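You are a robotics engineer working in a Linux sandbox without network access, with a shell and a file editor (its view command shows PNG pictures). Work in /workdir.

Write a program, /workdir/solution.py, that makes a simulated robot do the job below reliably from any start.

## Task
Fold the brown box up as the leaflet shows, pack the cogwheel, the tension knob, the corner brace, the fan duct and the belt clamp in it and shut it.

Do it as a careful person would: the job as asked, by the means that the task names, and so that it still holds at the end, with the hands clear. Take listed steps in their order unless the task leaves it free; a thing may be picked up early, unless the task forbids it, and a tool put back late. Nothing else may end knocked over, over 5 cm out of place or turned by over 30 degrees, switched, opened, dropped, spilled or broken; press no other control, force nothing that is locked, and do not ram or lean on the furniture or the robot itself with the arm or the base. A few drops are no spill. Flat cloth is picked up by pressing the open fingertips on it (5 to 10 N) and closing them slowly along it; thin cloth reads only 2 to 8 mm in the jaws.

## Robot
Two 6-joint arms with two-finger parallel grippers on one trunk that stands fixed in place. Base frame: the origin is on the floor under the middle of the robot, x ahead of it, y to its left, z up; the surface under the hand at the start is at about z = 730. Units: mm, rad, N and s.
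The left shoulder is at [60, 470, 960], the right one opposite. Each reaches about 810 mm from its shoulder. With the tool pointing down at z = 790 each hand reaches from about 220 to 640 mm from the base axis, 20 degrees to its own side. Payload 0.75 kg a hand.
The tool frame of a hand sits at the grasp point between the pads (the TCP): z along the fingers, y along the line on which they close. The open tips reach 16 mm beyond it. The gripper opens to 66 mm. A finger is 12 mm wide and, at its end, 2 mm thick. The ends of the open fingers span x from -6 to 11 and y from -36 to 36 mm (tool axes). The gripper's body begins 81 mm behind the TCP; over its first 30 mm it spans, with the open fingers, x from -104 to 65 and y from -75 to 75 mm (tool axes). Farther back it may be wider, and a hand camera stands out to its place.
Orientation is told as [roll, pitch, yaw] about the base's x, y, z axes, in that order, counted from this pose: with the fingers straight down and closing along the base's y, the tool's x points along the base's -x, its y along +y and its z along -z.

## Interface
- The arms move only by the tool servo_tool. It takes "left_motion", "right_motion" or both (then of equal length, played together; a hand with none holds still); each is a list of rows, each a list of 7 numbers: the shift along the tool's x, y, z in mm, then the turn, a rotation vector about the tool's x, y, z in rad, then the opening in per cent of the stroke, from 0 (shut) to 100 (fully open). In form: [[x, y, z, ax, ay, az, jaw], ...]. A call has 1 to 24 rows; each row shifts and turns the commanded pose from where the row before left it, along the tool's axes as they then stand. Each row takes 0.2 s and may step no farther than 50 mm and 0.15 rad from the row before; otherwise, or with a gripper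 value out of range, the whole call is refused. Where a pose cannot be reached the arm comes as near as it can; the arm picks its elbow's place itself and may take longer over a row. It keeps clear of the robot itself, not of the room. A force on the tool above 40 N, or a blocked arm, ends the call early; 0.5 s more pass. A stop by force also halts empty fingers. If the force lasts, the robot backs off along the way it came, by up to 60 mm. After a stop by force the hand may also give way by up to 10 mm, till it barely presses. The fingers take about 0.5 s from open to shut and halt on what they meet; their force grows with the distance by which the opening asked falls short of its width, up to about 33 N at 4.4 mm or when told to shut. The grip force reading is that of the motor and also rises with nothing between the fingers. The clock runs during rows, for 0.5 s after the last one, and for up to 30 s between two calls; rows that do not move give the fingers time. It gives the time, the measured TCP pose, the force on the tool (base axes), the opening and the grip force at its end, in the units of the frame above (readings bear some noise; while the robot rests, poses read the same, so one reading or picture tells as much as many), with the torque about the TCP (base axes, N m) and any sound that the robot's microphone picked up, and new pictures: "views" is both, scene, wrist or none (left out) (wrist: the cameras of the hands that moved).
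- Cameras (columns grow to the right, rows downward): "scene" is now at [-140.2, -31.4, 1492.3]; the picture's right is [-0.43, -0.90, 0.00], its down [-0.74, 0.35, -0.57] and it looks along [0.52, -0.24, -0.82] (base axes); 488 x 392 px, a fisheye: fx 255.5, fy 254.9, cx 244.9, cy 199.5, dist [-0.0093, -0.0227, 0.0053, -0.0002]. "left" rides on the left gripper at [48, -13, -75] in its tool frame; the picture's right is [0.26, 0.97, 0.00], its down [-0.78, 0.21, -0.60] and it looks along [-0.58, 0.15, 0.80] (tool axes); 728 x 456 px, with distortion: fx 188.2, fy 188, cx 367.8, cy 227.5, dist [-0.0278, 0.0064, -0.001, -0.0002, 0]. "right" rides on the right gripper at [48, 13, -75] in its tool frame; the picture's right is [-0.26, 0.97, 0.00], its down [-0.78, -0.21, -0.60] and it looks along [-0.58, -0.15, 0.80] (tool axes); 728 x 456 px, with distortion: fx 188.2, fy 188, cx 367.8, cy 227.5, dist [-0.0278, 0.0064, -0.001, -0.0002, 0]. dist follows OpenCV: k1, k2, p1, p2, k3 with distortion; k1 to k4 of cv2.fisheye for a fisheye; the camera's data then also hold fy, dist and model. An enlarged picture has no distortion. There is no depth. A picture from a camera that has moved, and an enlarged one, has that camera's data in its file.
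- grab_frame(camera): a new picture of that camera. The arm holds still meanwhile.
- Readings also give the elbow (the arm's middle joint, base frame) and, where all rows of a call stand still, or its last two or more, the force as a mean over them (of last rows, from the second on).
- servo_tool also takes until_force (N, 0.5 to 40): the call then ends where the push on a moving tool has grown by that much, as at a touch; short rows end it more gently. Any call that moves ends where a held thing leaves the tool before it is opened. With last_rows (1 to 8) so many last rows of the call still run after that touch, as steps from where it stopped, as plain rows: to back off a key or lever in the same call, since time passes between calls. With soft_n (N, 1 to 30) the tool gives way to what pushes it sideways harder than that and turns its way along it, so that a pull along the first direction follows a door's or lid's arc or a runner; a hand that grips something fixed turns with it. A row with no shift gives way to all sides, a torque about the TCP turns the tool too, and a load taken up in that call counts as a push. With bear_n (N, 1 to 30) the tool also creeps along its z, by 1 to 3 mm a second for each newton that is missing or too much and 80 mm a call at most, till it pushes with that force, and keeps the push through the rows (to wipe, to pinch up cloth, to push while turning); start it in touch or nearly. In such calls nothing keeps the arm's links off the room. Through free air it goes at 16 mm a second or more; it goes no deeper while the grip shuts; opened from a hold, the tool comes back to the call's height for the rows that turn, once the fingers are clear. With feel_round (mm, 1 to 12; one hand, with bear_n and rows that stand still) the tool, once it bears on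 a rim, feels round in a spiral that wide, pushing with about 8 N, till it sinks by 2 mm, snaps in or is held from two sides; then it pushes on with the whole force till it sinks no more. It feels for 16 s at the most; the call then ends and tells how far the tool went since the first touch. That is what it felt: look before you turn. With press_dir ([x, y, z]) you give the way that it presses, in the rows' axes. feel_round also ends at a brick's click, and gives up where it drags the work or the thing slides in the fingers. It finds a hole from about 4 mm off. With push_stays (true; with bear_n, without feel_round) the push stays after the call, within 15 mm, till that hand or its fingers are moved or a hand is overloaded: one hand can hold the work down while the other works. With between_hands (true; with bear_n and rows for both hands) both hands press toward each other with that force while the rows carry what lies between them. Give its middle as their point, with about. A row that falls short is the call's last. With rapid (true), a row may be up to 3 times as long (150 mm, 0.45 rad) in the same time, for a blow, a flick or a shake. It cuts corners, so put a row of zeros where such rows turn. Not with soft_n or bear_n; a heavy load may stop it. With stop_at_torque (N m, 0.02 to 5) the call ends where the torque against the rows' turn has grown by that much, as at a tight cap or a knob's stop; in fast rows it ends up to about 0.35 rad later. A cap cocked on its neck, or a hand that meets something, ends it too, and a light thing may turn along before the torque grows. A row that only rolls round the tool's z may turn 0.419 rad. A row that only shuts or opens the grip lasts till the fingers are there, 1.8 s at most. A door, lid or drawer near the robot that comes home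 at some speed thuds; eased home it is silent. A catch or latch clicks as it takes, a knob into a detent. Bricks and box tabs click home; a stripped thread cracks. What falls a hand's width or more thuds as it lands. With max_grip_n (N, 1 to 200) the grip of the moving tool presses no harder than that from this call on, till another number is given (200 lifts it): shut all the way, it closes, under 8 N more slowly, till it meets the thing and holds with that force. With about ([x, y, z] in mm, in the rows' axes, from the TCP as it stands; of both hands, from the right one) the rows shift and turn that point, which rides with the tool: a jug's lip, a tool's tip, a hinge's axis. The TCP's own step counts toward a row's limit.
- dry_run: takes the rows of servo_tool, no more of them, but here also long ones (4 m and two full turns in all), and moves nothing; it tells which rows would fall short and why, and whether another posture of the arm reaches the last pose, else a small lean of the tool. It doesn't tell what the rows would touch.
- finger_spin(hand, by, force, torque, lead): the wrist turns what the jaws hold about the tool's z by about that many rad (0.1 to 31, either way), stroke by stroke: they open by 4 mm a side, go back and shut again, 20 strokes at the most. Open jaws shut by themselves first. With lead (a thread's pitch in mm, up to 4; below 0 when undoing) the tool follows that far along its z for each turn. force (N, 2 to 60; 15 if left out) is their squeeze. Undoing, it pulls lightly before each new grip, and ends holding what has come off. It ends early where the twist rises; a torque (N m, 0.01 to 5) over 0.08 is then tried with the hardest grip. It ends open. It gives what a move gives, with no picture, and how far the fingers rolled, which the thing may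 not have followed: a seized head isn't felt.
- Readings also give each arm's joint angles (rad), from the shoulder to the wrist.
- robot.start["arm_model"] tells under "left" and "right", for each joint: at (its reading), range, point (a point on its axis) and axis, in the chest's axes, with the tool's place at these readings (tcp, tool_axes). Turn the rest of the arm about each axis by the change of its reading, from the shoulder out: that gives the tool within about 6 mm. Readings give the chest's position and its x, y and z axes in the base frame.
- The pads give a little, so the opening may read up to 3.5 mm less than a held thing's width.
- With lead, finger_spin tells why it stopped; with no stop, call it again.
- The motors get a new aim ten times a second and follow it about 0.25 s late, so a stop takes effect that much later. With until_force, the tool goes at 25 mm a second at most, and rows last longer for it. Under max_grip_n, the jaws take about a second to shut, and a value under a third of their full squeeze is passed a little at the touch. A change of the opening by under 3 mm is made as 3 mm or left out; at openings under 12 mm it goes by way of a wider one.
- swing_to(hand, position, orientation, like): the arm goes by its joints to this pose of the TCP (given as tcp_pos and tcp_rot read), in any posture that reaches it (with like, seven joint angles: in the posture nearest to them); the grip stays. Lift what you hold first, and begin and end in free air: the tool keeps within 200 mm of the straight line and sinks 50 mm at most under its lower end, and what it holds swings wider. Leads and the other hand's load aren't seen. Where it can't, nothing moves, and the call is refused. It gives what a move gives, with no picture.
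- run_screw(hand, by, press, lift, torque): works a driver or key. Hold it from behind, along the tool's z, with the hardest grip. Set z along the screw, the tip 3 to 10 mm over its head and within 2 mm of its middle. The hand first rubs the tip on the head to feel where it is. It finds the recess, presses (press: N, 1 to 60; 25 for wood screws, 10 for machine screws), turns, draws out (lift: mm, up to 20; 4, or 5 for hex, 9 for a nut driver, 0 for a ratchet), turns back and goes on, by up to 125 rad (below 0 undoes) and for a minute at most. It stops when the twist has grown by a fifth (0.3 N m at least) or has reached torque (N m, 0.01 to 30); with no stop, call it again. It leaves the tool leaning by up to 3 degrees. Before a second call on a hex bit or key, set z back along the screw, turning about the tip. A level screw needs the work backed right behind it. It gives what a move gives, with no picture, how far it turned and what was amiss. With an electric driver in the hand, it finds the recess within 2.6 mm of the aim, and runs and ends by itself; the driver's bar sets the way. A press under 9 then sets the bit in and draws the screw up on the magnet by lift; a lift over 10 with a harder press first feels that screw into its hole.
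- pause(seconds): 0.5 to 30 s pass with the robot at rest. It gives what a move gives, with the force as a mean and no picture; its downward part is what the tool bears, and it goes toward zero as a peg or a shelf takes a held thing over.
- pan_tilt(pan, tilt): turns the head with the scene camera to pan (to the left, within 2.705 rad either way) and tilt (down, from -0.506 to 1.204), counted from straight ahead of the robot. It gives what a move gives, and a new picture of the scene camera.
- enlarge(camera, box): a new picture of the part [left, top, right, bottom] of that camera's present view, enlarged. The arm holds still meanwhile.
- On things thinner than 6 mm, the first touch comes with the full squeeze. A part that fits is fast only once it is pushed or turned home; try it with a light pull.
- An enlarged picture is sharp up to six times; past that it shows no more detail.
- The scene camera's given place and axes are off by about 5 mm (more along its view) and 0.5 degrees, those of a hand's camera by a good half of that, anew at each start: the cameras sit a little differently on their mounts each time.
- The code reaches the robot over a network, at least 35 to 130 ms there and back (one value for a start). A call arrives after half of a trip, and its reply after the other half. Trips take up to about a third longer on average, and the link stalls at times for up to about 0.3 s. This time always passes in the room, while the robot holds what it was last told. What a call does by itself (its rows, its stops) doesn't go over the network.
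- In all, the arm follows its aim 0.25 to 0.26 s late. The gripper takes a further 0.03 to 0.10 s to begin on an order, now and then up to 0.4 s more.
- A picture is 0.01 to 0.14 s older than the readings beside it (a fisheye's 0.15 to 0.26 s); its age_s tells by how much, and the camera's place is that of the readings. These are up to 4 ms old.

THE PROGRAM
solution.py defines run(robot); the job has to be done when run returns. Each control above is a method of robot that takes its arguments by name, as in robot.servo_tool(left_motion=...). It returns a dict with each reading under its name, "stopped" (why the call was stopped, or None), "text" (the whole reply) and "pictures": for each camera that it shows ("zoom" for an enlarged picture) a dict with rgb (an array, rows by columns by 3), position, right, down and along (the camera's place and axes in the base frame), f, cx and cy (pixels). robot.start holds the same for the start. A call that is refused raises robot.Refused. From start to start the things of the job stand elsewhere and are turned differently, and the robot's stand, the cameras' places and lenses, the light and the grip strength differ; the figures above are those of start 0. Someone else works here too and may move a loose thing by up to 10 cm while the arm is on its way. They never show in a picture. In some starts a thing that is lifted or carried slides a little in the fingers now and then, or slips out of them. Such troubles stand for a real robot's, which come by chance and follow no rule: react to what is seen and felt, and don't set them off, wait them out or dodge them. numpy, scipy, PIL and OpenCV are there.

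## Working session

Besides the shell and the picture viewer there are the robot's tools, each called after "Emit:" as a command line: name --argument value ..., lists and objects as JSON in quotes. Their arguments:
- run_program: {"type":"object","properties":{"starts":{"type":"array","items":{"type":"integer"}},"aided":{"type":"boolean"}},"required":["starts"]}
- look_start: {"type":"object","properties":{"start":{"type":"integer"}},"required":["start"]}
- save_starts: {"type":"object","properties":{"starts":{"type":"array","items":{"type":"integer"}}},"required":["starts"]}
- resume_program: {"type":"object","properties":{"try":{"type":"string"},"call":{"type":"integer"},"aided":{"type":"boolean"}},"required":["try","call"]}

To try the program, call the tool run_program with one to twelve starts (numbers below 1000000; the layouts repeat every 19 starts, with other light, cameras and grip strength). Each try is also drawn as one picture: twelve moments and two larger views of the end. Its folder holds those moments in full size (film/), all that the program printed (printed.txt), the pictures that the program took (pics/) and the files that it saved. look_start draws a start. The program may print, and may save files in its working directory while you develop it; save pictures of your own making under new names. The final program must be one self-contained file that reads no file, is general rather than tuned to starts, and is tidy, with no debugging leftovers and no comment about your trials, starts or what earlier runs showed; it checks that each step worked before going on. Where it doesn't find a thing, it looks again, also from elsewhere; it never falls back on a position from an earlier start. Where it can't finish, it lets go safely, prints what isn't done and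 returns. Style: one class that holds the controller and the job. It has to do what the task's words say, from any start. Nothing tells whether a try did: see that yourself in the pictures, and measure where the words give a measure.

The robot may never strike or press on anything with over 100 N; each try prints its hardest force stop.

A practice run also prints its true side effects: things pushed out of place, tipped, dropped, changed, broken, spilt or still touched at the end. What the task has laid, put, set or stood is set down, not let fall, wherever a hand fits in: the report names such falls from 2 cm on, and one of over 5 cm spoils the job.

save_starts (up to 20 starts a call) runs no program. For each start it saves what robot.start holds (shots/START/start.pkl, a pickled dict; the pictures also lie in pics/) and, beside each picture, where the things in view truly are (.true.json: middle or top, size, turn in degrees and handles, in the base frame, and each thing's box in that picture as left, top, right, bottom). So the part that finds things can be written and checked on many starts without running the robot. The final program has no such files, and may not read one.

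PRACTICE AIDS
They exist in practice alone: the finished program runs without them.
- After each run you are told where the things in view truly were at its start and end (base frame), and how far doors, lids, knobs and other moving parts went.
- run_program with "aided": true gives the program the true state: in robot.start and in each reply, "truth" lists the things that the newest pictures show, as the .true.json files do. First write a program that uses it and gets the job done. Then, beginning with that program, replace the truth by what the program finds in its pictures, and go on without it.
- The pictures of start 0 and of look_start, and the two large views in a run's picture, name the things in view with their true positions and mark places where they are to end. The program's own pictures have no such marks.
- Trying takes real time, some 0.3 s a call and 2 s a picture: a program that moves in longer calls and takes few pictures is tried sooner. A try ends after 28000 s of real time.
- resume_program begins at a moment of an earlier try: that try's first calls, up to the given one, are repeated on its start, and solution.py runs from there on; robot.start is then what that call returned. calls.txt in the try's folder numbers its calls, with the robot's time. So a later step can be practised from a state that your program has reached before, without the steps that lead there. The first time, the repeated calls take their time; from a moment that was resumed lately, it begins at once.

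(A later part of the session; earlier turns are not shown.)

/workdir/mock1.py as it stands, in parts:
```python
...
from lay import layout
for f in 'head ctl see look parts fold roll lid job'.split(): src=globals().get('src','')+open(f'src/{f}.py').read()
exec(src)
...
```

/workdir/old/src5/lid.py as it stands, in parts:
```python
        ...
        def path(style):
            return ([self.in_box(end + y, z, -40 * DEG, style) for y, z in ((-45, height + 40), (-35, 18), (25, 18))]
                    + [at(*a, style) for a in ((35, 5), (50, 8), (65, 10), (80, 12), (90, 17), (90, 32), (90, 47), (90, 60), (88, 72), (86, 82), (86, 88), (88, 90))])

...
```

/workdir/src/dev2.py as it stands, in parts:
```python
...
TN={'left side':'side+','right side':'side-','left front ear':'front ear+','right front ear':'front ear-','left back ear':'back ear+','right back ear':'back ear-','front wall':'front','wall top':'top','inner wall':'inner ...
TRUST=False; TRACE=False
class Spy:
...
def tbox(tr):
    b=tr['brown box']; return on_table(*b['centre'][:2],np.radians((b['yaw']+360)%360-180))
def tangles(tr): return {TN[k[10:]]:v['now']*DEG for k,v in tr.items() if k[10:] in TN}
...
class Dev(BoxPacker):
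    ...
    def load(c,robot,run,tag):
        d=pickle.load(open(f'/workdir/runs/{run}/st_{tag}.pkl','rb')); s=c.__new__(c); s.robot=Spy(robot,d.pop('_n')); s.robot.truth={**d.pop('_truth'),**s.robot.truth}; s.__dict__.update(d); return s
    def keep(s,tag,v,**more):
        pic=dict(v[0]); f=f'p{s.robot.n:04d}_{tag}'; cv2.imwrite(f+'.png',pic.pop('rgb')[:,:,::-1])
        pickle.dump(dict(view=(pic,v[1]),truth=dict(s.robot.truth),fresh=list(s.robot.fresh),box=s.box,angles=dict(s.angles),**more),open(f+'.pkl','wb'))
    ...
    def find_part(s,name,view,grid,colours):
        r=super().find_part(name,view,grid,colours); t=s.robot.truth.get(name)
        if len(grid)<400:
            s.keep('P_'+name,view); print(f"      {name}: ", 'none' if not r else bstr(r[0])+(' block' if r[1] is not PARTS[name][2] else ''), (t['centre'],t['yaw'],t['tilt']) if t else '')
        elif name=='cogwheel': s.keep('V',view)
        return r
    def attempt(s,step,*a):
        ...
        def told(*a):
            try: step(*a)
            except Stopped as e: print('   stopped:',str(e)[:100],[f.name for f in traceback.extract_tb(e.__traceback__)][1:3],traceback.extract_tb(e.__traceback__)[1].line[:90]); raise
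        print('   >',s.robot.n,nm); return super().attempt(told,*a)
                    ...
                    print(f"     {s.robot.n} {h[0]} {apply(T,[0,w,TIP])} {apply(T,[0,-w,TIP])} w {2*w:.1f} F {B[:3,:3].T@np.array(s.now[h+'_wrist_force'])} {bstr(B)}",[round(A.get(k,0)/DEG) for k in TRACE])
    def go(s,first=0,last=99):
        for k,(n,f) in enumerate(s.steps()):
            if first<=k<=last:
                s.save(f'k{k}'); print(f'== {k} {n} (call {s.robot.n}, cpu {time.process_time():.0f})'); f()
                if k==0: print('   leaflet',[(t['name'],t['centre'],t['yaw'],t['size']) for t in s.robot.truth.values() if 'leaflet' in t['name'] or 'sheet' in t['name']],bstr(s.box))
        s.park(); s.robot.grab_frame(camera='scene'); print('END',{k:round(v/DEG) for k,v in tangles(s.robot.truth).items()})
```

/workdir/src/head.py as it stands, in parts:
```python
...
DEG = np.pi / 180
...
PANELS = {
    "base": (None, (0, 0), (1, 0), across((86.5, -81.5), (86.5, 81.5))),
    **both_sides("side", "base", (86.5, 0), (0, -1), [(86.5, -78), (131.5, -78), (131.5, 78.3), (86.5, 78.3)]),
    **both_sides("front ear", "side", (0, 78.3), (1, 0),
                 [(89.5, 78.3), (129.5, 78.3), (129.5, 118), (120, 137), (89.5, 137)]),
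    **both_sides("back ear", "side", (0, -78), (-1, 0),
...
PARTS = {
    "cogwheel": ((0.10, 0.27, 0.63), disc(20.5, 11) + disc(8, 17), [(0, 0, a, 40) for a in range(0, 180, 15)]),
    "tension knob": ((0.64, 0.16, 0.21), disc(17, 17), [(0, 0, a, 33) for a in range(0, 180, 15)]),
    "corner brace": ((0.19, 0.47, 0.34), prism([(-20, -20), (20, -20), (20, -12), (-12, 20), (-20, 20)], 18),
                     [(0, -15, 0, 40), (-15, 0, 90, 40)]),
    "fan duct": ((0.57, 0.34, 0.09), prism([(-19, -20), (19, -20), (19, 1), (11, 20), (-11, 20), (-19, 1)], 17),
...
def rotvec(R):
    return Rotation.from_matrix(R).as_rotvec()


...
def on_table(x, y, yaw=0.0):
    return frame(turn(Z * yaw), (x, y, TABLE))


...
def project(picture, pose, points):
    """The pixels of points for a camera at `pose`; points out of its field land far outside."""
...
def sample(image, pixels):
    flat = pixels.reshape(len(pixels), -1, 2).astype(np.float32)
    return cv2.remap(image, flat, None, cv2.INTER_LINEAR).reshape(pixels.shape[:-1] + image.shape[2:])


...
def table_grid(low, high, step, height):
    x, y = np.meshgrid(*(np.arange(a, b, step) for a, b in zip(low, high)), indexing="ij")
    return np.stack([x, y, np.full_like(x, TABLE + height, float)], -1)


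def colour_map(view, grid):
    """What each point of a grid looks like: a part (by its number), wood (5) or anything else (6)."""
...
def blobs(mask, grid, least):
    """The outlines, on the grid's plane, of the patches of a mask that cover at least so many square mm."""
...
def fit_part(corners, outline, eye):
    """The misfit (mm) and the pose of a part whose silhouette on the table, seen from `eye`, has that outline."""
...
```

Emit:
run_program --starts '[1,6,10,17]' --aided true

```text
start 1: the program crashed; ended at 1416 s after 647 calls; force stops 2, the hardest at 52 N; side effects: none; picture: runs/057_start1/film.png
truly, at the start (base frame, mm): brown box middle [323.0, -155.0, 731.0], turned -174.0 degrees; cogwheel middle [411.0, 16.0, 738.0], turned 160.0 degrees; brown box inside top [324.0, -157.0, 733.0], turned -174.0 degrees; tension knob middle [499.0, 68.0, 738.0], turned 29.0 degrees; corner brace middle [321.0, 162.0, 739.0], turned -71.0 degrees; fan duct middle [498.0, -4.0, 738.0], turned -153.0 degrees; belt clamp middle [409.0, 110.0, 738.0], turned 2.0 degrees; brown box inner wall middle [306.0, -1.0, 731.0], turned to -0.0 degrees (shut 90.0, open 0.0); top bearing middle [325.0, 260.0, 735.0], turned -90.0 degrees; brown box wall top middle [309.0, -26.0, 731.0], turned to -0.0 degrees (shut 90.0, open 0.0); hand knob middle [265.0, 260.0, 739.0], turned -90.0 degrees; bed spacer middle [390.0, 275.0, 738.0], turned -90.0 degrees; brown box front wall middle [312.0, -52.0, 731.0], turned to -0.0 degrees (shut 90.0, open 0.0); brown box left front ear middle [420.0, -37.0, 731.0], turned to -0.0 degrees (shut 90.0, open 0.0); brown box back wall middle [335.0, -259.0, 731.0], turned to -0.0 degrees (shut 90.0, open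 0.0); brown box right side middle [215.0, -167.0, 731.0], turned to -0.0 degrees (shut 90.0, open 0.0)
truly, at the end (base frame, mm): brown box middle [343.0, -151.0, 732.0], turned -179.0 degrees; cogwheel middle [533.0, 28.0, 738.0], turned -173.0 degrees; brown box inside top [343.0, -153.0, 733.0], turned -179.0 degrees; tension knob middle [499.0, 68.0, 738.0], turned 29.0 degrees; corner brace middle [321.0, 162.0, 739.0], turned -71.0 degrees; fan duct middle [504.0, 182.0, 738.0], turned -120.0 degrees; belt clamp middle [409.0, 110.0, 738.0], turned 2.0 degrees; brown box left side middle [429.0, -149.0, 754.0], turned to 90.9 degrees (shut 90.0, open 0.0); brown box left front ear middle [399.0, -71.0, 754.0], turned to 88.0 degrees (shut 90.0, open 0.0); brown box inner wall middle [341.0, -60.0, 783.0], turned to 76.5 degrees (shut 90.0, open 0.0); brown box left back ear middle [406.0, -231.0, 754.0], turned to 83.7 degrees (shut 90.0, open 0.0); brown box wall top middle [341.0, -41.0, 770.0], turned to 25.3 degrees (shut 90.0, open 0.0); brown box front wall middle [341.0, -56.0, 749.0], turned to 51.8 degrees (shut 90.0, open 0.0); brown box right front ear middle [283.0, -73.0, 755.0], turned to 87.9 degrees (shut 90.0, open 0.0); brown box back wall middle [346.0, -255.0, 732.0], turned to 0.0 degrees (shut 90.0, open 0.0); brown box right side middle [256.0, -153.0, 754.0], turned to 88.2 degrees (shut 90.0, open 0.0)
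truly, parts that move: brown box inner wall turns from 90 (shut) to 0 (open) degrees: -0 at the start, -0.1 to 130.3 on the way, 76.5 at the end; brown box wall top turns from 90 (shut) to 0 (open) degrees: -0 at the start, -2.6 to 90.6 on the way, 25.3 at the end; brown box front wall turns from 90 (shut) to 0 (open) degrees: -0 at the start, -0.1 to 90.6 on the way, 51.8 at the end; brown box left front ear turns from 90 (shut) to 0 (open) degrees: -0 at the start, -76.4 to 145.5 on the way, 88 at the end; brown box back wall turns from 90 (shut) to 0 (open) degrees: -0 at the start, -0.7 to 4.8 on the way, 0 at the end; brown box right side turns from 90 (shut) to 0 (open) degrees: -0 at the start, -0 to 147.3 on the way, 88.2 at the end; brown box lid turns from 90 (shut) to 0 (open) degrees: -0 at the start, -0.1 to 0.1 on the way, -0.1 at the end; brown box lid flap turns from 90 (shut) to 0 (open) degrees: 0 at the start, 0 to 0 on the way, 0 at the end
  > 419 with_floor_held roll_front
   !! 425 servo_tool stopped in row 17 (left hand): the force on the tool passed its limit at 52 N (the readings are from after the
   stopped: stopped in row 17 (left hand): the force on the tool passed its limit at 52 N (the readings are from ['with_floor_held', 'roll_front'] step()
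434 t966 inner (337,-134,0.0) [52, 49, 37]
   > 434 with_floor_held roll_front
449 t1003 inner (336,-157,0.0) [52, 48, 56]
   > 451 shift 
460 t1023 inner (348,-131,0.0) [52, 48, 56]
   > 460 with_floor_held roll_front
475 t1060 inner (348,-144,0.0) [52, 31, 71]
   > 475 with_floor_held roll_front
490 t1098 inner (346,-166,1.0) [52, 31, 72]
   > 492 shift 
501 t1118 inner (347,-132,0.0) [52, 30, 72]
   > 501 with_floor_held roll_front
516 t1155 inner (346,-134,0.0) [52, 30, 73]
   > 516 with_floor_held roll_front
531 t1190 inner (345,-141,0.0) [52, 28, 75]
   > 531 with_floor_held roll_front
   !! 539 servo_tool stopped in row 6 (left hand): the force on the tool passed its limit at 40 N (the readings are from after the 
548 t1226 inner (342,-148,1.0) [52, 26, 76]
   > 548 with_floor_held roll_front
563 t1264 inner (343,-151,1.0) [52, 25, 76]
   > 565 shift 
574 t1284 inner (343,-151,1.0) [52, 25, 76]
   > 576 shift 
585 t1304 inner (343,-151,1.0) [52, 25, 76]
   > 587 shift 
596 t1324 inner (343,-151,1.0) [52, 25, 76]
   > 598 shift 
607 t1343 inner (343,-151,1.0) [52, 25, 76]
   > 609 shift 
618 t1363 inner (343,-151,1.0) [52, 25, 76]
   > 620 shift 
629 t1383 inner (343,-151,1.0) [52, 25, 76]
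   > 631 shift 
640 t1403 inner (343,-151,1.0) [52, 25, 76]
   > 642 shift 
Traceback (most recent call last):
  File "solution.py", line 1343, in run
    Dev(robot).go()
    ~~~~~~~~~~~~~^^
  File "solution.py", line 1337, in go
    s.save(f'k{k}'); print(f'== {k} {n} (call {s.robot.n}, cpu {time.process_time():.0f})'); f()
                                                                                             ~^^
  File "solution.py", line 1220, in fold_front
    self.bring_to(FRONT_SPOT, "inner")
    ~~~~~~~~~~~~~^^^^^^^^^^^^^^^^^^^^^
  File "solution.py", line 1189, in bring_to
    raise Unfinished("the box could not be slid to where the arms reach it")
<run_path>.Unfinished: the box could not be slid to where the arms reach it

start 6: the program crashed; ended at 1222 s after 539 calls; force stops 2, the hardest at 48 N; side effects: none; picture: runs/057_start6/film.png
truly, at the start (base frame, mm): brown box middle [434.0, -216.0, 731.0], turned 144.0 degrees; cogwheel middle [492.0, 30.0, 738.0], turned 18.0 degrees; brown box inside top [433.0, -217.0, 733.0], turned 144.0 degrees; tension knob middle [423.0, 24.0, 738.0], turned 28.0 degrees; corner brace middle [307.0, 68.0, 739.0], turned 67.0 degrees; fan duct middle [555.0, 14.0, 738.0], turned 97.0 degrees; belt clamp middle [587.0, 120.0, 738.0], turned 140.0 degrees; top bearing middle [375.0, 260.0, 735.0], turned -90.0 degrees; hand knob middle [315.0, 260.0, 739.0], turned -90.0 degrees; bed spacer middle [440.0, 275.0, 738.0], turned -90.0 degrees; bed spacer middle [440.0, 325.0, 738.0], turned -90.0 degrees; bed plate middle [365.0, 345.0, 734.0], turned -94.0 degrees; bed spacer middle [440.0, 375.0, 738.0], turned -90.0 degrees; brown box right side middle [345.0, -152.0, 731.0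], turned to -0.0 degrees (shut 90.0, open 0.0); bed arm middle [532.0, 324.0, 744.0], turned -88.0 degrees; brown box right back ear middle [285.0, -236.0, 731.0], turned to 0.0 degrees (shut 90.0, open 0.0)
truly, at the end (base frame, mm): brown box middle [327.0, -151.0, 732.0], turned -176.0 degrees; cogwheel middle [494.0, 33.0, 738.0], turned 21.0 degrees; brown box inside top [327.0, -153.0, 733.0], turned -176.0 degrees; tension knob middle [408.0, 63.0, 738.0], turned 11.0 degrees; corner brace middle [292.0, 75.0, 739.0], turned 73.0 degrees; fan duct middle [555.0, 14.0, 738.0], turned 97.0 degrees; belt clamp middle [587.0, 120.0, 738.0], turned 140.0 degrees; brown box left side middle [415.0, -146.0, 754.0], turned to 86.7 degrees (shut 90.0, open 0.0); brown box left front ear middle [381.0, -67.0, 756.0], turned to 84.8 degrees (shut 90.0, open 0.0); brown box left back ear middle [394.0, -226.0, 755.0], turned to 88.5 degrees (shut 90.0, open 0.0); brown box inner wall middle [321.0, -60.0, 784.0], turned to 70.0 degrees (shut 90.0, open 0.0); brown box wall top middle [320.0, -41.0, 770.0], turned to 29.0 degrees (shut 90.0, open 0.0); brown box front wall middle [321.0, -56.0, 749.0], turned to 51.3 degrees (shut 90.0, open 0.0); brown box back wall middle [334.0, -255.0, 731.0], turned to -0.0 degrees (shut 90.0, open 0.0); brown box right front ear middle [262.0, -77.0, 756.0], turned to 89.3 degrees (shut 90.0, open 0.0); brown box right back ear middle [269.0, -235.0, 756.0], turned to 86.9 degrees (shut 90.0, open 0.0)
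truly, parts that move: brown box right side turns from 90 (shut) to 0 (open) degrees: -0 at the start, -0.1 to 143 on the way, 85.5 at the end; brown box right back ear turns from 90 (shut) to 0 (open) degrees: 0 at the start, -14.8 to 148 on the way, 86.9 at the end; brown box lid turns from 90 (shut) to 0 (open) degrees: -0 at the start, -0.1 to 0.1 on the way, -0 at the end; brown box left lid wing turns from 90 (shut) to 0 (open) degrees: 0 at the start, 0 to 0.3 on the way, 0.3 at the end; brown box lid flap turns from 90 (shut) to 0 (open) degrees: 0 at the start, 0 to 0 on the way, 0 at the end; brown box back wall turns from 90 (shut) to 0 (open) degrees: -0 at the start, -0.4 to 0.2 on the way, -0 at the end; brown box right lid wing turns from 90 (shut) to 0 (open) degrees: 0 at the start, 0 to 0 on the way, 0 at the end; brown box front wall turns from 90 (shut) to 0 (open) degrees: -0 at the start, -0 to 91 on the way, 51.3 at the end
7]
== 6 the front wall (call 293, cpu 14)
297 t696 inner (383,-160,1.0) [0, 0, 0]
   > 299 shift 
308 t718 inner (338,-133,0.0) [0, 0, 0]
   > 308 lever inner
324 t755 inner (339,-140,1.0) [0, 0, 9]
   > 324 with_floor_held lift_front
341 t795 inner (339,-140,1.0) [50, 1, 11]
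   > 341 with_floor_held roll_front
358 t832 inner (338,-140,1.0) [52, 48, 39]
   > 358 with_floor_held roll_front
   !! 364 servo_tool stopped in row 17 (left hand): the force on the tool passed its limit at 48 N (the readings are from after the
   stopped: stopped in row 17 (left hand): the force on the tool passed its limit at 48 N (the readings are from ['with_floor_held', 'roll_front'] step()
373 t864 inner (335,-142,2.0) [52, 48, 39]
   > 373 with_floor_held roll_front
388 t902 inner (334,-168,2.0) [52, 45, 60] MOVED 26
   > 390 shift 
399 t923 inner (343,-131,0.0) [51, 45, 60]
   > 399 with_floor_held roll_front
414 t962 inner (341,-146,0.0) [52, 29, 69]
   > 414 with_floor_held roll_front
429 t1001 inner (338,-173,1.0) [52, 29, 69] MOVED 27
   > 431 shift 
440 t1022 inner (344,-133,0.0) [51, 29, 69]
   > 440 with_floor_held roll_front
455 t1060 inner (345,-150,0.0) [52, 29, 70]
   > 457 shift 
466 t1080 inner (345,-150,0.0) [52, 29, 70]
   > 468 shift 
477 t1101 inner (327,-151,4.0) [51, 29, 70]
   > 479 shift 
488 t1122 inner (327,-151,4.0) [51, 29, 70]
   > 490 shift 
499 t1144 inner (327,-151,4.0) [51, 29, 70]
   > 501 shift 
510 t1165 inner (327,-151,4.0) [51, 29, 70]
   > 512 shift 
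521 t1186 inner (327,-151,4.0) [51, 29, 70]
   > 523 shift 
532 t1207 inner (327,-151,4.0) [51, 29, 70]
   > 534 shift 
Traceback (most recent call last):
  File "solution.py", line 1343, in run
    Dev(robot).go()
    ~~~~~~~~~~~~~^^
  File "solution.py", line 1337, in go
    s.save(f'k{k}'); print(f'== {k} {n} (call {s.robot.n}, cpu {time.process_time():.0f})'); f()
                                                                                             ~^^
  File "solution.py", line 1220, in fold_front
    self.bring_to(FRONT_SPOT, "inner")
    ~~~~~~~~~~~~~^^^^^^^^^^^^^^^^^^^^^
  File "solution.py", line 1189, in bring_to
    raise Unfinished("the box could not be slid to where the arms reach it")
<run_path>.Unfinished: the box could not be slid to where the arms reach it

start 10: the program crashed; ended at 453 s after 200 calls; force stops 0; side effects: none; picture: runs/057_start10/film.png
truly, at the start (base frame, mm): brown box middle [321.0, -185.0, 731.0], turned -170.0 degrees; cogwheel middle [368.0, 197.0, 738.0], turned 84.0 degrees; brown box inside top [322.0, -187.0, 733.0], turned -170.0 degrees; tension knob middle [448.0, 1.0, 738.0], turned -81.0 degrees; corner brace middle [520.0, -98.0, 739.0], turned -62.0 degrees; fan duct middle [527.0, 124.0, 738.0], turned 13.0 degrees; belt clamp middle [382.0, 117.0, 738.0], turned 131.0 degrees; bed spacer middle [390.0, 275.0, 738.0], turned -90.0 degrees; top bearing middle [325.0, 260.0, 735.0], turned -90.0 degrees; brown box left front ear middle [410.0, -61.0, 731.0], turned to -0.0 degrees (shut 90.0, open 0.0); brown box inner wall middle [295.0, -32.0, 731.0], turned to -0.0 degrees (shut 90.0, open 0.0); brown box left side middle [429.0, -166.0, 731.0], turned to 0.0 degrees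 (shut 90.0, open 0.0); brown box back wall middle [339.0, -288.0, 731.0], turned to -0.0 degrees (shut 90.0, open 0.0); hand knob middle [265.0, 260.0, 739.0], turned -90.0 degrees; brown box wall top middle [299.0, -57.0, 731.0], turned to -0.0 degrees (shut 90.0, open 0.0); brown box left back ear middle [447.0, -268.0, 731.0], turned to 0.0 degrees (shut 90.0, open 0.0)
truly, at the end (base frame, mm): brown box middle [405.0, -160.0, 732.0], turned 179.0 degrees; cogwheel middle [368.0, 197.0, 738.0], turned 84.0 degrees; brown box inside top [405.0, -162.0, 733.0], turned 179.0 degrees; tension knob middle [506.0, 7.0, 738.0], turned -79.0 degrees; corner brace middle [523.0, -98.0, 739.0], turned -64.0 degrees; fan duct middle [527.0, 124.0, 738.0], turned 13.0 degrees; belt clamp middle [382.0, 117.0, 738.0], turned 131.0 degrees; brown box front wall middle [407.0, -56.0, 732.0], turned to 0.0 degrees (shut 90.0, open 0.0); brown box left front ear middle [500.0, -55.0, 754.0], turned to -11.1 degrees (shut 90.0, open 0.0); brown box wall top middle [407.0, -30.0, 732.0], turned to 0.0 degrees (shut 90.0, open 0.0); brown box right front ear middle [312.0, -53.0, 754.0], turned to -14.8 degrees (shut 90.0, open 0.0); brown box inner wall middle [407.0, -5.0, 732.0], turned to 0.0 degrees (shut 90.0, open 0.0); brown box left side middle [493.0, -161.0, 754.0], turned to 87.1 degrees (shut 90.0, open 0.0); brown box right side middle [319.0, -159.0, 754.0], turned to 89.0 degrees (shut 90.0, open 0.0); brown box back wall middle [404.0, -264.0, 732.0], turned to 0.0 degrees (shut 90.0, open 0.0); brown box left back ear middle [497.0, -264.0, 754.0], turned to -11.5 degrees (shut 90.0, open 0.0)
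truly, parts that move: brown box left front ear turns from 90 (shut) to 0 (open) degrees: -0 at the start, -26.5 to -0 on the way, -11.1 at the end; brown box inner wall turns from 90 (shut) to 0 (open) degrees: -0 at the start, -0 to -0 on the way, 0 at the end; brown box left side turns from 90 (shut) to 0 (open) degrees: 0 at the start, 0 to 147.4 on the way, 87.1 at the end; brown box back wall turns from 90 (shut) to 0 (open) degrees: -0 at the start, -0.5 to 0.2 on the way, 0 at the end; brown box wall top turns from 90 (shut) to 0 (open) degrees: -0 at the start, -0 to -0 on the way, 0 at the end; brown box left back ear turns from 90 (shut) to 0 (open) degrees: 0 at the start, -27 to 0 on the way, -11.5 at the end; brown box lid turns from 90 (shut) to 0 (open) degrees: -0 at the start, -0.3 to -0 on the way, -0 at the end; brown box right lid wing turns from 90 (shut) to 0 (open) degrees: 0 at the start, 0 to 0.2 on the way, 0.2 at the end
163,1.0) [13]
   > 129 lever side-
145 t339 side- (395,-162,0.0) [24]
   > 145 lever side-
161 t376 side- (407,-161,-1.0) [32]
   > 161 stand_up side-
176 t416 side- (405,-160,-1.0) [89]
== 4 the front ears (call 176, cpu 11)
180 t422 front ear+ (405,-160,-1.0) [-11]
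   > 180 turn_ear front ear+
   stopped: the right arm does not reach ['turn_ear', 'easiest'] style = self.easiest(hand, lambda style: [at(a, style) for a in np.linspace(start, peak, 6
184 t428 front ear+ (405,-160,-1.0) [-11]
   > 184 turn_ear front ear+
   stopped: the right arm does not reach ['turn_ear', 'easiest'] style = self.easiest(hand, lambda style: [at(a, style) for a in np.linspace(start, peak, 6
188 t434 front ear+ (405,-160,-1.0) [-11]
   > 188 turn_ear front ear+
   stopped: the right arm does not reach ['turn_ear', 'easiest'] style = self.easiest(hand, lambda style: [at(a, style) for a in np.linspace(start, peak, 6
192 t441 front ear+ (405,-160,-1.0) [-11]
   > 192 turn_ear front ear+
   stopped: the right arm does not reach ['turn_ear', 'easiest'] style = self.easiest(hand, lambda style: [at(a, style) for a in np.linspace(start, peak, 6
196 t447 front ear+ (405,-160,-1.0) [-11]
   > 196 turn_ear front ear+
   stopped: the right arm does not reach ['turn_ear', 'easiest'] style = self.easiest(hand, lambda style: [at(a, style) for a in np.linspace(start, peak, 6
200 t453 front ear+ (405,-160,-1.0) [-11]
   > 200 turn_ear front ear+
   stopped: the right arm does not reach ['turn_ear', 'easiest'] style = self.easiest(hand, lambda style: [at(a, style) for a in np.linspace(start, peak, 6
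Traceback (most recent call last):
  File "solution.py", line 1343, in run
    Dev(robot).go()
    ~~~~~~~~~~~~~^^
  File "solution.py", line 1337, in go
    s.save(f'k{k}'); print(f'== {k} {n} (call {s.robot.n}, cpu {time.process_time():.0f})'); f()
                                                                                             ~^^
  File "solution.py", line 1253, in <lambda>
    ("the front ears", lambda: [self.fold_ear("front ear" + s) for s in "+-"]),
                                ~~~~~~~~~~~~~^^^^^^^^^^^^^^^^^
  File "solution.py", line 1214, in fold_ear
    raise Unfinished(f"the {name} panel is not folded")
<run_path>.Unfinished: the front ear+ panel is not folded

start 17: the program crashed; ended at 412 s after 175 calls; force stops 1, the hardest at 44 N; side effects: none; picture: runs/057_start17/film.png
truly, at the start (base frame, mm): brown box middle [341.0, -87.0, 731.0], turned 148.0 degrees; cogwheel middle [551.0, 142.0, 738.0], turned -98.0 degrees; brown box inside top [340.0, -88.0, 733.0], turned 148.0 degrees; tension knob middle [290.0, 128.0, 738.0], turned -72.0 degrees; corner brace middle [438.0, 136.0, 739.0], turned -58.0 degrees; fan duct middle [395.0, 281.0, 738.0], turned 65.0 degrees; belt clamp middle [470.0, 208.0, 738.0], turned -79.0 degrees; brown box front wall middle [395.0, 2.0, 731.0], turned to -0.0 degrees (shut 90.0, open 0.0); brown box wall top middle [409.0, 24.0, 731.0], turned to -0.0 degrees (shut 90.0, open 0.0); brown box right front ear middle [304.0, 61.0, 731.0], turned to -0.0 degrees (shut 90.0, open 0.0); brown box inner wall middle [422.0, 46.0, 731.0], turned to -0.0 degrees (shut 90.0, open 0.0); brown box right side middle [248.0, -30.0, 731.0], turned to -0.0 degrees (shut 90.0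, open 0.0); brown box left front ear middle [489.0, -53.0, 731.0], turned to -0.0 degrees (shut 90.0, open 0.0); brown box left side middle [433.0, -144.0, 731.0], turned to 0.0 degrees (shut 90.0, open 0.0); bed spacer middle [390.0, 425.0, 738.0], turned -90.0 degrees; brown box back wall middle [286.0, -176.0, 731.0], turned to -0.0 degrees (shut 90.0, open 0.0)
truly, at the end (base frame, mm): brown box middle [388.0, -154.0, 732.0], turned 178.0 degrees; cogwheel middle [551.0, 142.0, 738.0], turned -98.0 degrees; brown box inside top [388.0, -156.0, 733.0], turned 178.0 degrees; tension knob middle [280.0, 135.0, 738.0], turned -80.0 degrees; corner brace middle [438.0, 136.0, 739.0], turned -58.0 degrees; fan duct middle [395.0, 281.0, 738.0], turned 65.0 degrees; belt clamp middle [470.0, 208.0, 738.0], turned -79.0 degrees; brown box front wall middle [393.0, -50.0, 732.0], turned to 0.0 degrees (shut 90.0, open 0.0); brown box left front ear middle [482.0, -51.0, 754.0], turned to -1.1 degrees (shut 90.0, open 0.0); brown box wall top middle [394.0, -24.0, 732.0], turned to -0.0 degrees (shut 90.0, open 0.0); brown box right front ear middle [297.0, -45.0, 754.0], turned to -19.9 degrees (shut 90.0, open 0.0); brown box inner wall middle [395.0, 1.0, 732.0], turned to 0.0 degrees (shut 90.0, open 0.0); brown box left side middle [477.0, -158.0, 754.0], turned to 84.1 degrees (shut 90.0, open 0.0); brown box right side middle [302.0, -150.0, 754.0], turned to 90.3 degrees (shut 90.0, open 0.0); brown box back wall middle [384.0, -258.0, 732.0], turned to 0.0 degrees (shut 90.0, open 0.0); brown box left back ear middle [473.0, -262.0, 754.0], turned to -1.1 degrees (shut 90.0, open 0.0)
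truly, parts that move: brown box front wall turns from 90 (shut) to 0 (open) degrees: -0 at the start, -0 to 0.5 on the way, 0 at the end; brown box wall top turns from 90 (shut) to 0 (open) degrees: -0 at the start, -0 to -0 on the way, -0 at the end; brown box right front ear turns from 90 (shut) to 0 (open) degrees: -0 at the start, -42.3 to 0.2 on the way, -19.9 at the end; brown box inner wall turns from 90 (shut) to 0 (open) degrees: -0 at the start, -0 to -0 on the way, 0 at the end; brown box right side turns from 90 (shut) to 0 (open) degrees: -0 at the start, -0 to 151.8 on the way, 90.3 at the end; brown box left front ear turns from 90 (shut) to 0 (open) degrees: -0 at the start, -11.9 to -0 on the way, -1.1 at the end; brown box left side turns from 90 (shut) to 0 (open) degrees: 0 at the start, 0 to 141.8 on the way, 84.1 at the end; brown box back wall turns from 90 (shut) to 0 (open) degrees: -0 at the start, -0.6 to 0.1 on the way, 0 at the end
+ "_width"], press / 4)], rest=1, grip=
120 t295 side- (387,-155,-2.0) [20]
   > 120 lever side-
136 t333 side- (392,-155,-3.0) [33]
   > 136 stand_up side-
151 t373 side- (388,-154,-2.0) [90]
== 4 the front ears (call 151, cpu 11)
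155 t379 front ear+ (388,-154,-2.0) [-1]
   > 155 turn_ear front ear+
   stopped: the right arm does not reach ['turn_ear', 'easiest'] style = self.easiest(hand, lambda style: [at(a, style) for a in np.linspace(start, peak, 6
159 t386 front ear+ (388,-154,-2.0) [-1]
   > 159 turn_ear front ear+
   stopped: the right arm does not reach ['turn_ear', 'easiest'] style = self.easiest(hand, lambda style: [at(a, style) for a in np.linspace(start, peak, 6
163 t392 front ear+ (388,-154,-2.0) [-1]
   > 163 turn_ear front ear+
   stopped: the right arm does not reach ['turn_ear', 'easiest'] style = self.easiest(hand, lambda style: [at(a, style) for a in np.linspace(start, peak, 6
167 t399 front ear+ (388,-154,-2.0) [-1]
   > 167 turn_ear front ear+
   stopped: the right arm does not reach ['turn_ear', 'easiest'] style = self.easiest(hand, lambda style: [at(a, style) for a in np.linspace(start, peak, 6
171 t405 front ear+ (388,-154,-2.0) [-1]
   > 171 turn_ear front ear+
   stopped: the right arm does not reach ['turn_ear', 'easiest'] style = self.easiest(hand, lambda style: [at(a, style) for a in np.linspace(start, peak, 6
175 t412 front ear+ (388,-154,-2.0) [-1]
   > 175 turn_ear front ear+
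   stopped: the right arm does not reach ['turn_ear', 'easiest'] style = self.easiest(hand, lambda style: [at(a, style) for a in np.linspace(start, peak, 6
Traceback (most recent call last):
  File "solution.py", line 1343, in run
    Dev(robot).go()
    ~~~~~~~~~~~~~^^
  File "solution.py", line 1337, in go
    s.save(f'k{k}'); print(f'== {k} {n} (call {s.robot.n}, cpu {time.process_time():.0f})'); f()
                                                                                             ~^^
  File "solution.py", line 1253, in <lambda>
    ("the front ears", lambda: [self.fold_ear("front ear" + s) for s in "+-"]),
                                ~~~~~~~~~~~~~^^^^^^^^^^^^^^^^^
  File "solution.py", line 1214, in fold_ear
    raise Unfinished(f"the {name} panel is not folded")
<run_path>.Unfinished: the front ear+ panel is not folded
```

```bash
cd /workdir; cat > lg <<'E'
#!/usr/bin/env python3
# usage: lg RUN [from_step [to_step]] : compact log
import sys,glob,re,os
for d in sorted(glob.glob(f'/workdir/runs/{sys.argv[1]}*')):
    a=int(sys.argv[2]) if len(sys.argv)>2 else 0; b=int(sys.argv[3]) if len(sys.argv)>3 else 99
    f=d+'/log.txt' if os.path.exists(d+'/log.txt') else d+'/printed.txt'; k=a; out=''
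    for l in open(f):
        l=l.rstrip(); m=re.match(r'== (\d+)',l)
        if m: k=int(m[1])
        if a<=k<=b:
            l=re.sub(r'^\d+ t\d+ [a-z ]+[+-]? ','',l) ; l=re.sub(r'(servo_tool )?stopped in row \d+ | \(the readings.*|the force on the tool passed its limit at| stopped in row.*from','',l)
            out+=('\n' if m or l.startswith('     ') else ' ')+l.strip()
    print('#####',os.path.basename(d),out)
E
chmod +x lg; ./lg 057 0 5; ./lg 057_start1 6 6 | cut -c1-700
```

```text
##### 057_start1 
== 0 finding the box (call 0, cpu 1) leaflet [] (319,-154,6.2)
== 1 clearing the box's way (call 22, cpu 8)
== 2 the far side (call 23, cpu 9) (323,-155,6.0) [0] > 26 lever side+ (323,-155,5.0) [14] > 42 lever side+ (312,-158,5.0) [24] > 59 lever side+ (300,-161,4.0) [31] > 76 stand_up side+ (303,-164,4.0) [95]
== 3 the near side (call 93, cpu 10) (303,-164,4.0) [0] > 100 carry fan duct left tilt 20 w 38 from (495,-4,-154.0) to [488.3 186.7 752.1]
fan duct:  (493,-2,-154.0) ([498.0, -4.0, 738.0], -153.0, 0) (303,-164,4.0) [0] > 117 shift (392,-161,0.0) [0] > 126 lever side- (401,-161,-1.0) [20] > 142 lever side- (421,-160,-2.0) [29] > 160 shift (397,-166,0.0) [29] > 169 stand_up side- (400,-167,0.0) [88]
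== 4 the front ears (call 184, cpu 12) (400,-167,0.0) [-38] > 188 turn_ear front ear+ (418,-177,8.0) [84] > 203 shift (394,-164,0.0) [84] (394,-164,0.0) [-12] > 216 turn_ear front ear- (388,-173,-6.0) [86] > 232 shift (393,-164,0.0) [86]
== 5 the back ears (call 241, cpu 14) (393,-164,0.0) [-38] > 245 turn_ear back ear+ (412,-152,-8.0) [84] > 260 shift (394,-163,0.0) [84] (394,-163,0.0) [-12] > 273 turn_ear back ear- (391,-156,4.0) [88]
##### 057_start10 
== 0 finding the box (call 0, cpu 0) leaflet [] (325,-185,9.9)
== 1 clearing the box's way (call 22, cpu 8)
== 2 the far side (call 23, cpu 9) (321,-185,10.0) [0] > 27 lever side+ (314,-187,9.0) [13] > 45 lever side+ (295,-192,9.0) [26] > 63 lever side+ (272,-197,8.0) [70] > 81 stand_up side+ (267,-201,9.0) [88]
== 3 the near side (call 97, cpu 10) (267,-201,9.0) [0] > 104 shift (383,-162,1.0) [0] > 113 lever side- (382,-163,1.0) [13] > 129 lever side- (395,-162,0.0) [24] > 145 lever side- (407,-161,-1.0) [32] > 161 stand_up side- (405,-160,-1.0) [89]
~^^ File "solution.py", line 1253, in <lambda> ("the front ears", lambda: [self.fold_ear("front ear" + s) for s in "+-"]),
~~~~~~~~~~~~~^^^^^^^^^^^^^^^^^ File "solution.py", line 1214, in fold_ear raise Unfinished(f"the {name} panel is not folded") <run_path>.Unfinished: the front ear+ panel is not folded
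##### 057_start17 
== 0 finding the box (call 0, cpu 1) leaflet [] (343,-86,-31.5)
== 1 clearing the box's way (call 22, cpu 8)
== 2 the far side (call 23, cpu 9) (341,-87,-32.0) [0] > 26 lever side+ (326,-79,-32.0) [13] > 42 lever side+ (311,-71,-31.0) [24] > 58 lever side+ (296,-64,-31.0) [31] > 74 stand_up side+ (291,-64,-31.0) [84]
== 3 the near side (call 88, cpu 10) (291,-64,-31.0) [0] > 94 shift (383,-156,-2.0) [0] > 103 lever side- !! 113 (right hand):  44 N stopped: ['lever', 'move'] self.move(hand, [(at(end, style)[0], self.now[hand + "_width"], press / 4)], rest=1, grip= (387,-155,-2.0) [20] > 120 lever side- (392,-155,-3.0) [33] > 136 stand_up side- (388,-154,-2.0) [90]
~^^ File "solution.py", line 1253, in <lambda> ("the front ears", lambda: [self.fold_ear("front ear" + s) for s in "+-"]),
~~~~~~~~~~~~~^^^^^^^^^^^^^^^^^ File "solution.py", line 1214, in fold_ear raise Unfinished(f"the {name} panel is not folded") <run_path>.Unfinished: the front ear+ panel is not folded
##### 057_start6 
== 0 finding the box (call 0, cpu 1) leaflet [] (431,-215,-36.0)
== 1 clearing the box's way (call 22, cpu 8)
== 2 the far side (call 23, cpu 9) (434,-216,-36.0) [0] > 26 lever side+ (431,-215,-36.0) [20] > 42 lever side+ (420,-209,-36.0) [29] > 58 stand_up side+ (417,-212,-35.0) [86]
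== 3 the near side (call 73, cpu 9) (417,-212,-35.0) [0] > 79 shift (391,-165,0.0) [0] > 88 lever side- (429,-175,-1.0) [0] MOVED 39 > 106 shift (392,-165,0.0) [0] > 115 lever side- (427,-173,-1.0) [0] MOVED 36 > 133 shift (393,-165,0.0) [0] > 142 lever side- !! 149 (right hand):  42 N stopped: ['lever', 'play'] self.play({hand: [(self.aim[hand], 0, press)] * 3}, grip=13) (408,-164,0.0) [0] > 156 lever side- (414,-166,0.0) [17] > 174 shift (393,-166,1.0) [17] > 183 lever side- (403,-166,0.0) [32] > 199 stand_up side- (405,-168,0.0) [85]
== 4 the front ears (call 213, cpu 12) (405,-168,0.0) [-7] > 217 turn_ear front ear+ stopped: the right arm does not reach ['turn_ear', 'move'] self.move(hand, [(T, 0), (T, 18), (T, 18), (T @ frame(p=(0, 0, -40)), 18)], 80) (426,-183,12.0) [81] MOVED 26 > 231 shift (392,-167,1.0) [81] (392,-167,1.0) [-1] > 244 turn_ear front ear- (386,-172,-2.0) [89]
== 5 the back ears (call 258, cpu 14) (386,-172,-2.0) [-7] > 262 turn_ear back ear+ (392,-167,-5.0) [89] (392,-167,-5.0) [-1] > 279 turn_ear back ear- (383,-160,1.0) [87]
##### 057_start1 
== 6 the front wall (call 287, cpu 15) (391,-156,4.0) [0, 0, 0] > 293 shift (341,-137,1.0) [0, 0, 0] > 302 lever inner (342,-153,2.0) [0, 1, 9] > 320 shift (339,-132,0.0) [0, 1, 9] > 329 with_floor_held lift_front (339,-133,0.0) [50, 3, 11] > 346 with_floor_held roll_front (339,-162,1.0) [51, 10, 11] MOVED 29 > 365 shift (339,-133,0.0) [50, 10, 11] > 374 with_floor_held roll_front (340,-165,1.0) [51, 9, 12] MOVED 32 > 393 shift (338,-130,0.0) [50, 9, 12] > 402 with_floor_held roll_front (338,-131,0.0) [52, 49, 37] > 419 with_floor_held roll_front !! 425 (left hand):  52 N stopped: ['with_floor_held', 'roll_front'] step() (337,-134,0.0) [52, 49, 37] > 434 with_floor_held roll_front (336,-157,
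~^^ File "solution.py", line 1220, in fold_front self.bring_to(FRONT_SPOT, "inner") ~~~~~~~~~~~~~^^^^^^^^^^^^^^^^^^^^^ File "solution.py", line 1189, in bring_to raise Unfinished("the box could not be slid to where the arms reach it") <run_path>.Unfinished: the box could not be slid to where the arms reach it
##### 057_start10 
##### 057_start17 
```

```bash
cd /workdir; python3 - <<'E'
p='src/dev2.py'; s=open(p).read()
s=s.replace("TRUST=False; TRACE=False","TRUST=False; TRACE=False; OFF=np.zeros(2)\nsys.stdout=open('log.txt','w',buffering=1)")
s=s.replace("b=tr['brown box']; return on_table(*b['centre'][:2],","b=tr['brown box']; return on_table(*(b['centre'][:2]+OFF),")
s=s.replace("s.__dict__.update(d); return s","s.__dict__.update(d)\n        if os.path.exists(f'/workdir/runs/{run}/st_k1.pkl'): d=pickle.load(open(f'/workdir/runs/{run}/st_k1.pkl','rb')); s.off=d['box'][:2,3]-d['_truth']['brown box']['centre'][:2]\n        OFF[:]=getattr(s,'off',0); return s")
s=s.replace("if k==0: print('   leaflet',[(t['name'],t['centre'],t['yaw'],t['size']) for t in s.robot.truth.values() if 'leaflet' in t['name'] or 'sheet' in t['name']],bstr(s.box))","if k==0 and 'brown box' in s.robot.truth: s.off=OFF[:]=(s.box-tbox(s.robot.truth))[:2,3]; print('off',OFF,bstr(s.box))")
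s=s.replace("def keep(s,tag,v,**more):","def keep(s,tag,v,**more):\n        more['off']=OFF.copy()")
s=s.replace("print('   stopped:',str(e)[:100],[f.name for f in traceback.extract_tb(e.__traceback__)][1:3],traceback.extract_tb(e.__traceback__)[1].line[:90]); raise","f=[f for f in traceback.extract_tb(e.__traceback__) if f.name not in ('told','with_floor_held','close_lid','stand_up')][0]; print('   STOP',f.name,f.line[:60],'' if 'stopped' in str(e) else e); raise")
s=s.replace("    def go(s,first=0,last=99):","    def go(s,first=0,last=99):\n        try: s.go2(first,last)\n        except Exception as e: print('FAILED',repr(e),[f'{f.name}:{f.line[:50]}' for f in traceback.extract_tb(e.__traceback__)][-3:])\n    def go2(s,first,last):")
s=s.replace("(t['centre'],t['yaw'],t['tilt']) if t else ''","(t['centre'][:2]+OFF,t['yaw'],t['tilt']) if t else ''")
open(p,'w').write(s)
E
cat > t2.py <<'E'
import sys,glob,pickle,os,time
src=''.join(open(f'/workdir/src/{f}.py').read() for f in 'head ctl see look parts fold roll lid job'.split()); exec(src)
from plot import grid
np.set_printoptions(precision=1,suppress=True,linewidth=220)
TN={'left side':'side+','right side':'side-','left front ear':'front ear+','right front ear':'front ear-','left back ear':'back ear+','right back ear':'back ear-','front wall':'front','wall top':'top','inner wall':'inner','back wall':'back','lid':'lid','left lid wing':'wing+','right lid wing':'wing-','lid flap':'flap'}
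_off={}
def shot(f):
    d=pickle.load(open(f,'rb')); d['view'][0]['rgb']=cv2.imread(f[:-4]+'.png')[:,:,::-1].copy(); r=os.path.dirname(f)
    if 'off' not in d:
        if r not in _off: k=pickle.load(open(r+'/st_k1.pkl','rb')); _off[r]=k['box'][:2,3]-k['_truth']['brown box']['centre'][:2]
        d['off']=_off[r]
    b=d['truth'].get('brown box')
    if b: d['tbox']=on_table(*(b['centre'][:2]+d['off']),np.radians((b['yaw']+360)%360-180))
    d['tang']={**dict.fromkeys(PANELS,0.),**{TN[k[10:]]:v['now']*DEG for k,v in d['truth'].items() if k[10:] in TN}}
    d['name']=os.path.basename(f)[:-4].split('_')[-1]; d['id']=os.path.basename(r).replace('_start','/')+'/'+os.path.basename(f)[1:5]
    return d
def bstr(B): return f"({B[0,3]:.1f},{B[1,3]:.1f},{rotvec(B[:3,:3])[2]/DEG:.1f})"
E
cat > c2.py <<'E'
from t2 import *
ims=[]
for f in [sorted(glob.glob(r+'/p*_V.pkl'))[0] for r in sorted(glob.glob('runs/057*'))]:
    d=shot(f); v=d['view']; g=table_grid((130,-420),(780,460),1.0,0); t0=time.time(); c=colour_map(v,g); o=d['id']
    for i,n in enumerate(PARTS):
        fits=[fit_part(np.array(PARTS[n][1]),b,v[1][:3,3]) for b in blobs(c==i,g,300)]
        t=d['truth'][n]; o+=f"\n  {n} {t['centre'][:2]+d['off']} {t['yaw']} "+' '.join(f'{m:.1f}{bstr(T)}' for m,T in fits)
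    print(o,round(time.time()-t0,1))
    pal=np.uint8([(255,80,0),(0,0,255),(0,160,0),(0,130,255),(0,220,220),(150,180,200),(60,60,60)])
    ims+=[cv2.resize(np.vstack([sample(v[0]['rgb'],project(*v,g))[::-1,::-1,::-1],pal[c][::-1,::-1]]),None,fx=0.45,fy=0.45,interpolation=cv2.INTER_AREA)]
cv2.imwrite('v/a.png',np.hstack(ims))
E
python3 c2.py
```

```text
057/1/0023
  cogwheel [406.7  16.9] 160.0 11.4(669.3,345.4,-68.0) 11.5(668.9,300.9,22.0) 3.1(409.6,17.1,-128.0)
  tension knob [494.7  68.9] 29.0 1.8(497.1,68.8,22.0) 4.2(263.4,262.5,158.0)
  corner brace [316.7 162.9] -71.0 16.7(384.0,374.7,170.0) 16.7(383.2,326.1,150.0) 16.7(392.7,280.5,-10.0) 2.3(319.6,164.0,-70.0)
  fan duct [493.7  -3.1] -153.0 1.9(495.1,-3.7,-154.0) 34.8(484.2,325.8,94.0)
  belt clamp [404.7 110.9] 2.0 2.0(405.6,111.9,0.0) 0.3
057/10/0023
  cogwheel [372.  196.7] 84.0 12.1(670.4,339.2,-98.0) 12.3(670.4,295.1,-68.0) 3.4(372.7,196.1,158.0)
  tension knob [452.    0.7] -81.0 2.3(451.5,0.1,-168.0) 4.6(269.9,259.4,-112.0)
  corner brace [524.  -98.3] -62.0 3.1(523.8,-98.5,-62.0) 16.9(387.7,271.9,150.0) 16.9(389.0,368.7,180.0) 16.9(389.0,319.0,180.0)
  fan duct [531.  123.7] 13.0 2.4(529.6,122.8,12.0) 33.9(487.7,321.8,94.0)
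  belt clamp [386.  116.7] 131.0 2.2(385.4,116.8,130.0) 0.3
057/17/0023
  cogwheel [553.3 142.9] -98.0 3.3(555.8,143.5,38.0)
  tension knob [292.3 128.9] -72.0 2.3(294.1,128.9,142.0) 5.6(268.6,410.5,-42.0)
  corner brace [440.3 136.9] -58.0 2.6(441.0,136.8,-56.0) 16.9(386.7,424.4,150.0)
  fan duct [397.3 281.9] 65.0 15.0(484.4,438.2,84.0) 1.6(397.6,281.9,64.0)
  belt clamp [472.3 208.9] -79.0 2.2(472.5,209.2,100.0) 0.2
057/6/0023
  cogwheel [489.   30.9] 18.0 12.4(721.7,340.9,108.0) 12.3(721.5,296.8,-68.0) 3.5(491.2,28.9,8.0)
  tension knob [420.   24.9] 28.0 2.3(422.2,23.4,-172.0) 4.8(315.1,258.7,-112.0)
  corner brace [304.   68.9] 67.0 17.1(443.5,377.3,0.0) 17.0(434.4,320.9,160.0) 17.0(443.1,277.5,0.0) 2.8(307.2,67.1,68.0)
  fan duct [552.   14.9] 97.0 3.4(553.3,13.4,98.0) 33.0(533.5,321.1,94.0)
  belt clamp [584.  120.9] 140.0 2.7(584.5,118.8,-42.0) 0.2
```

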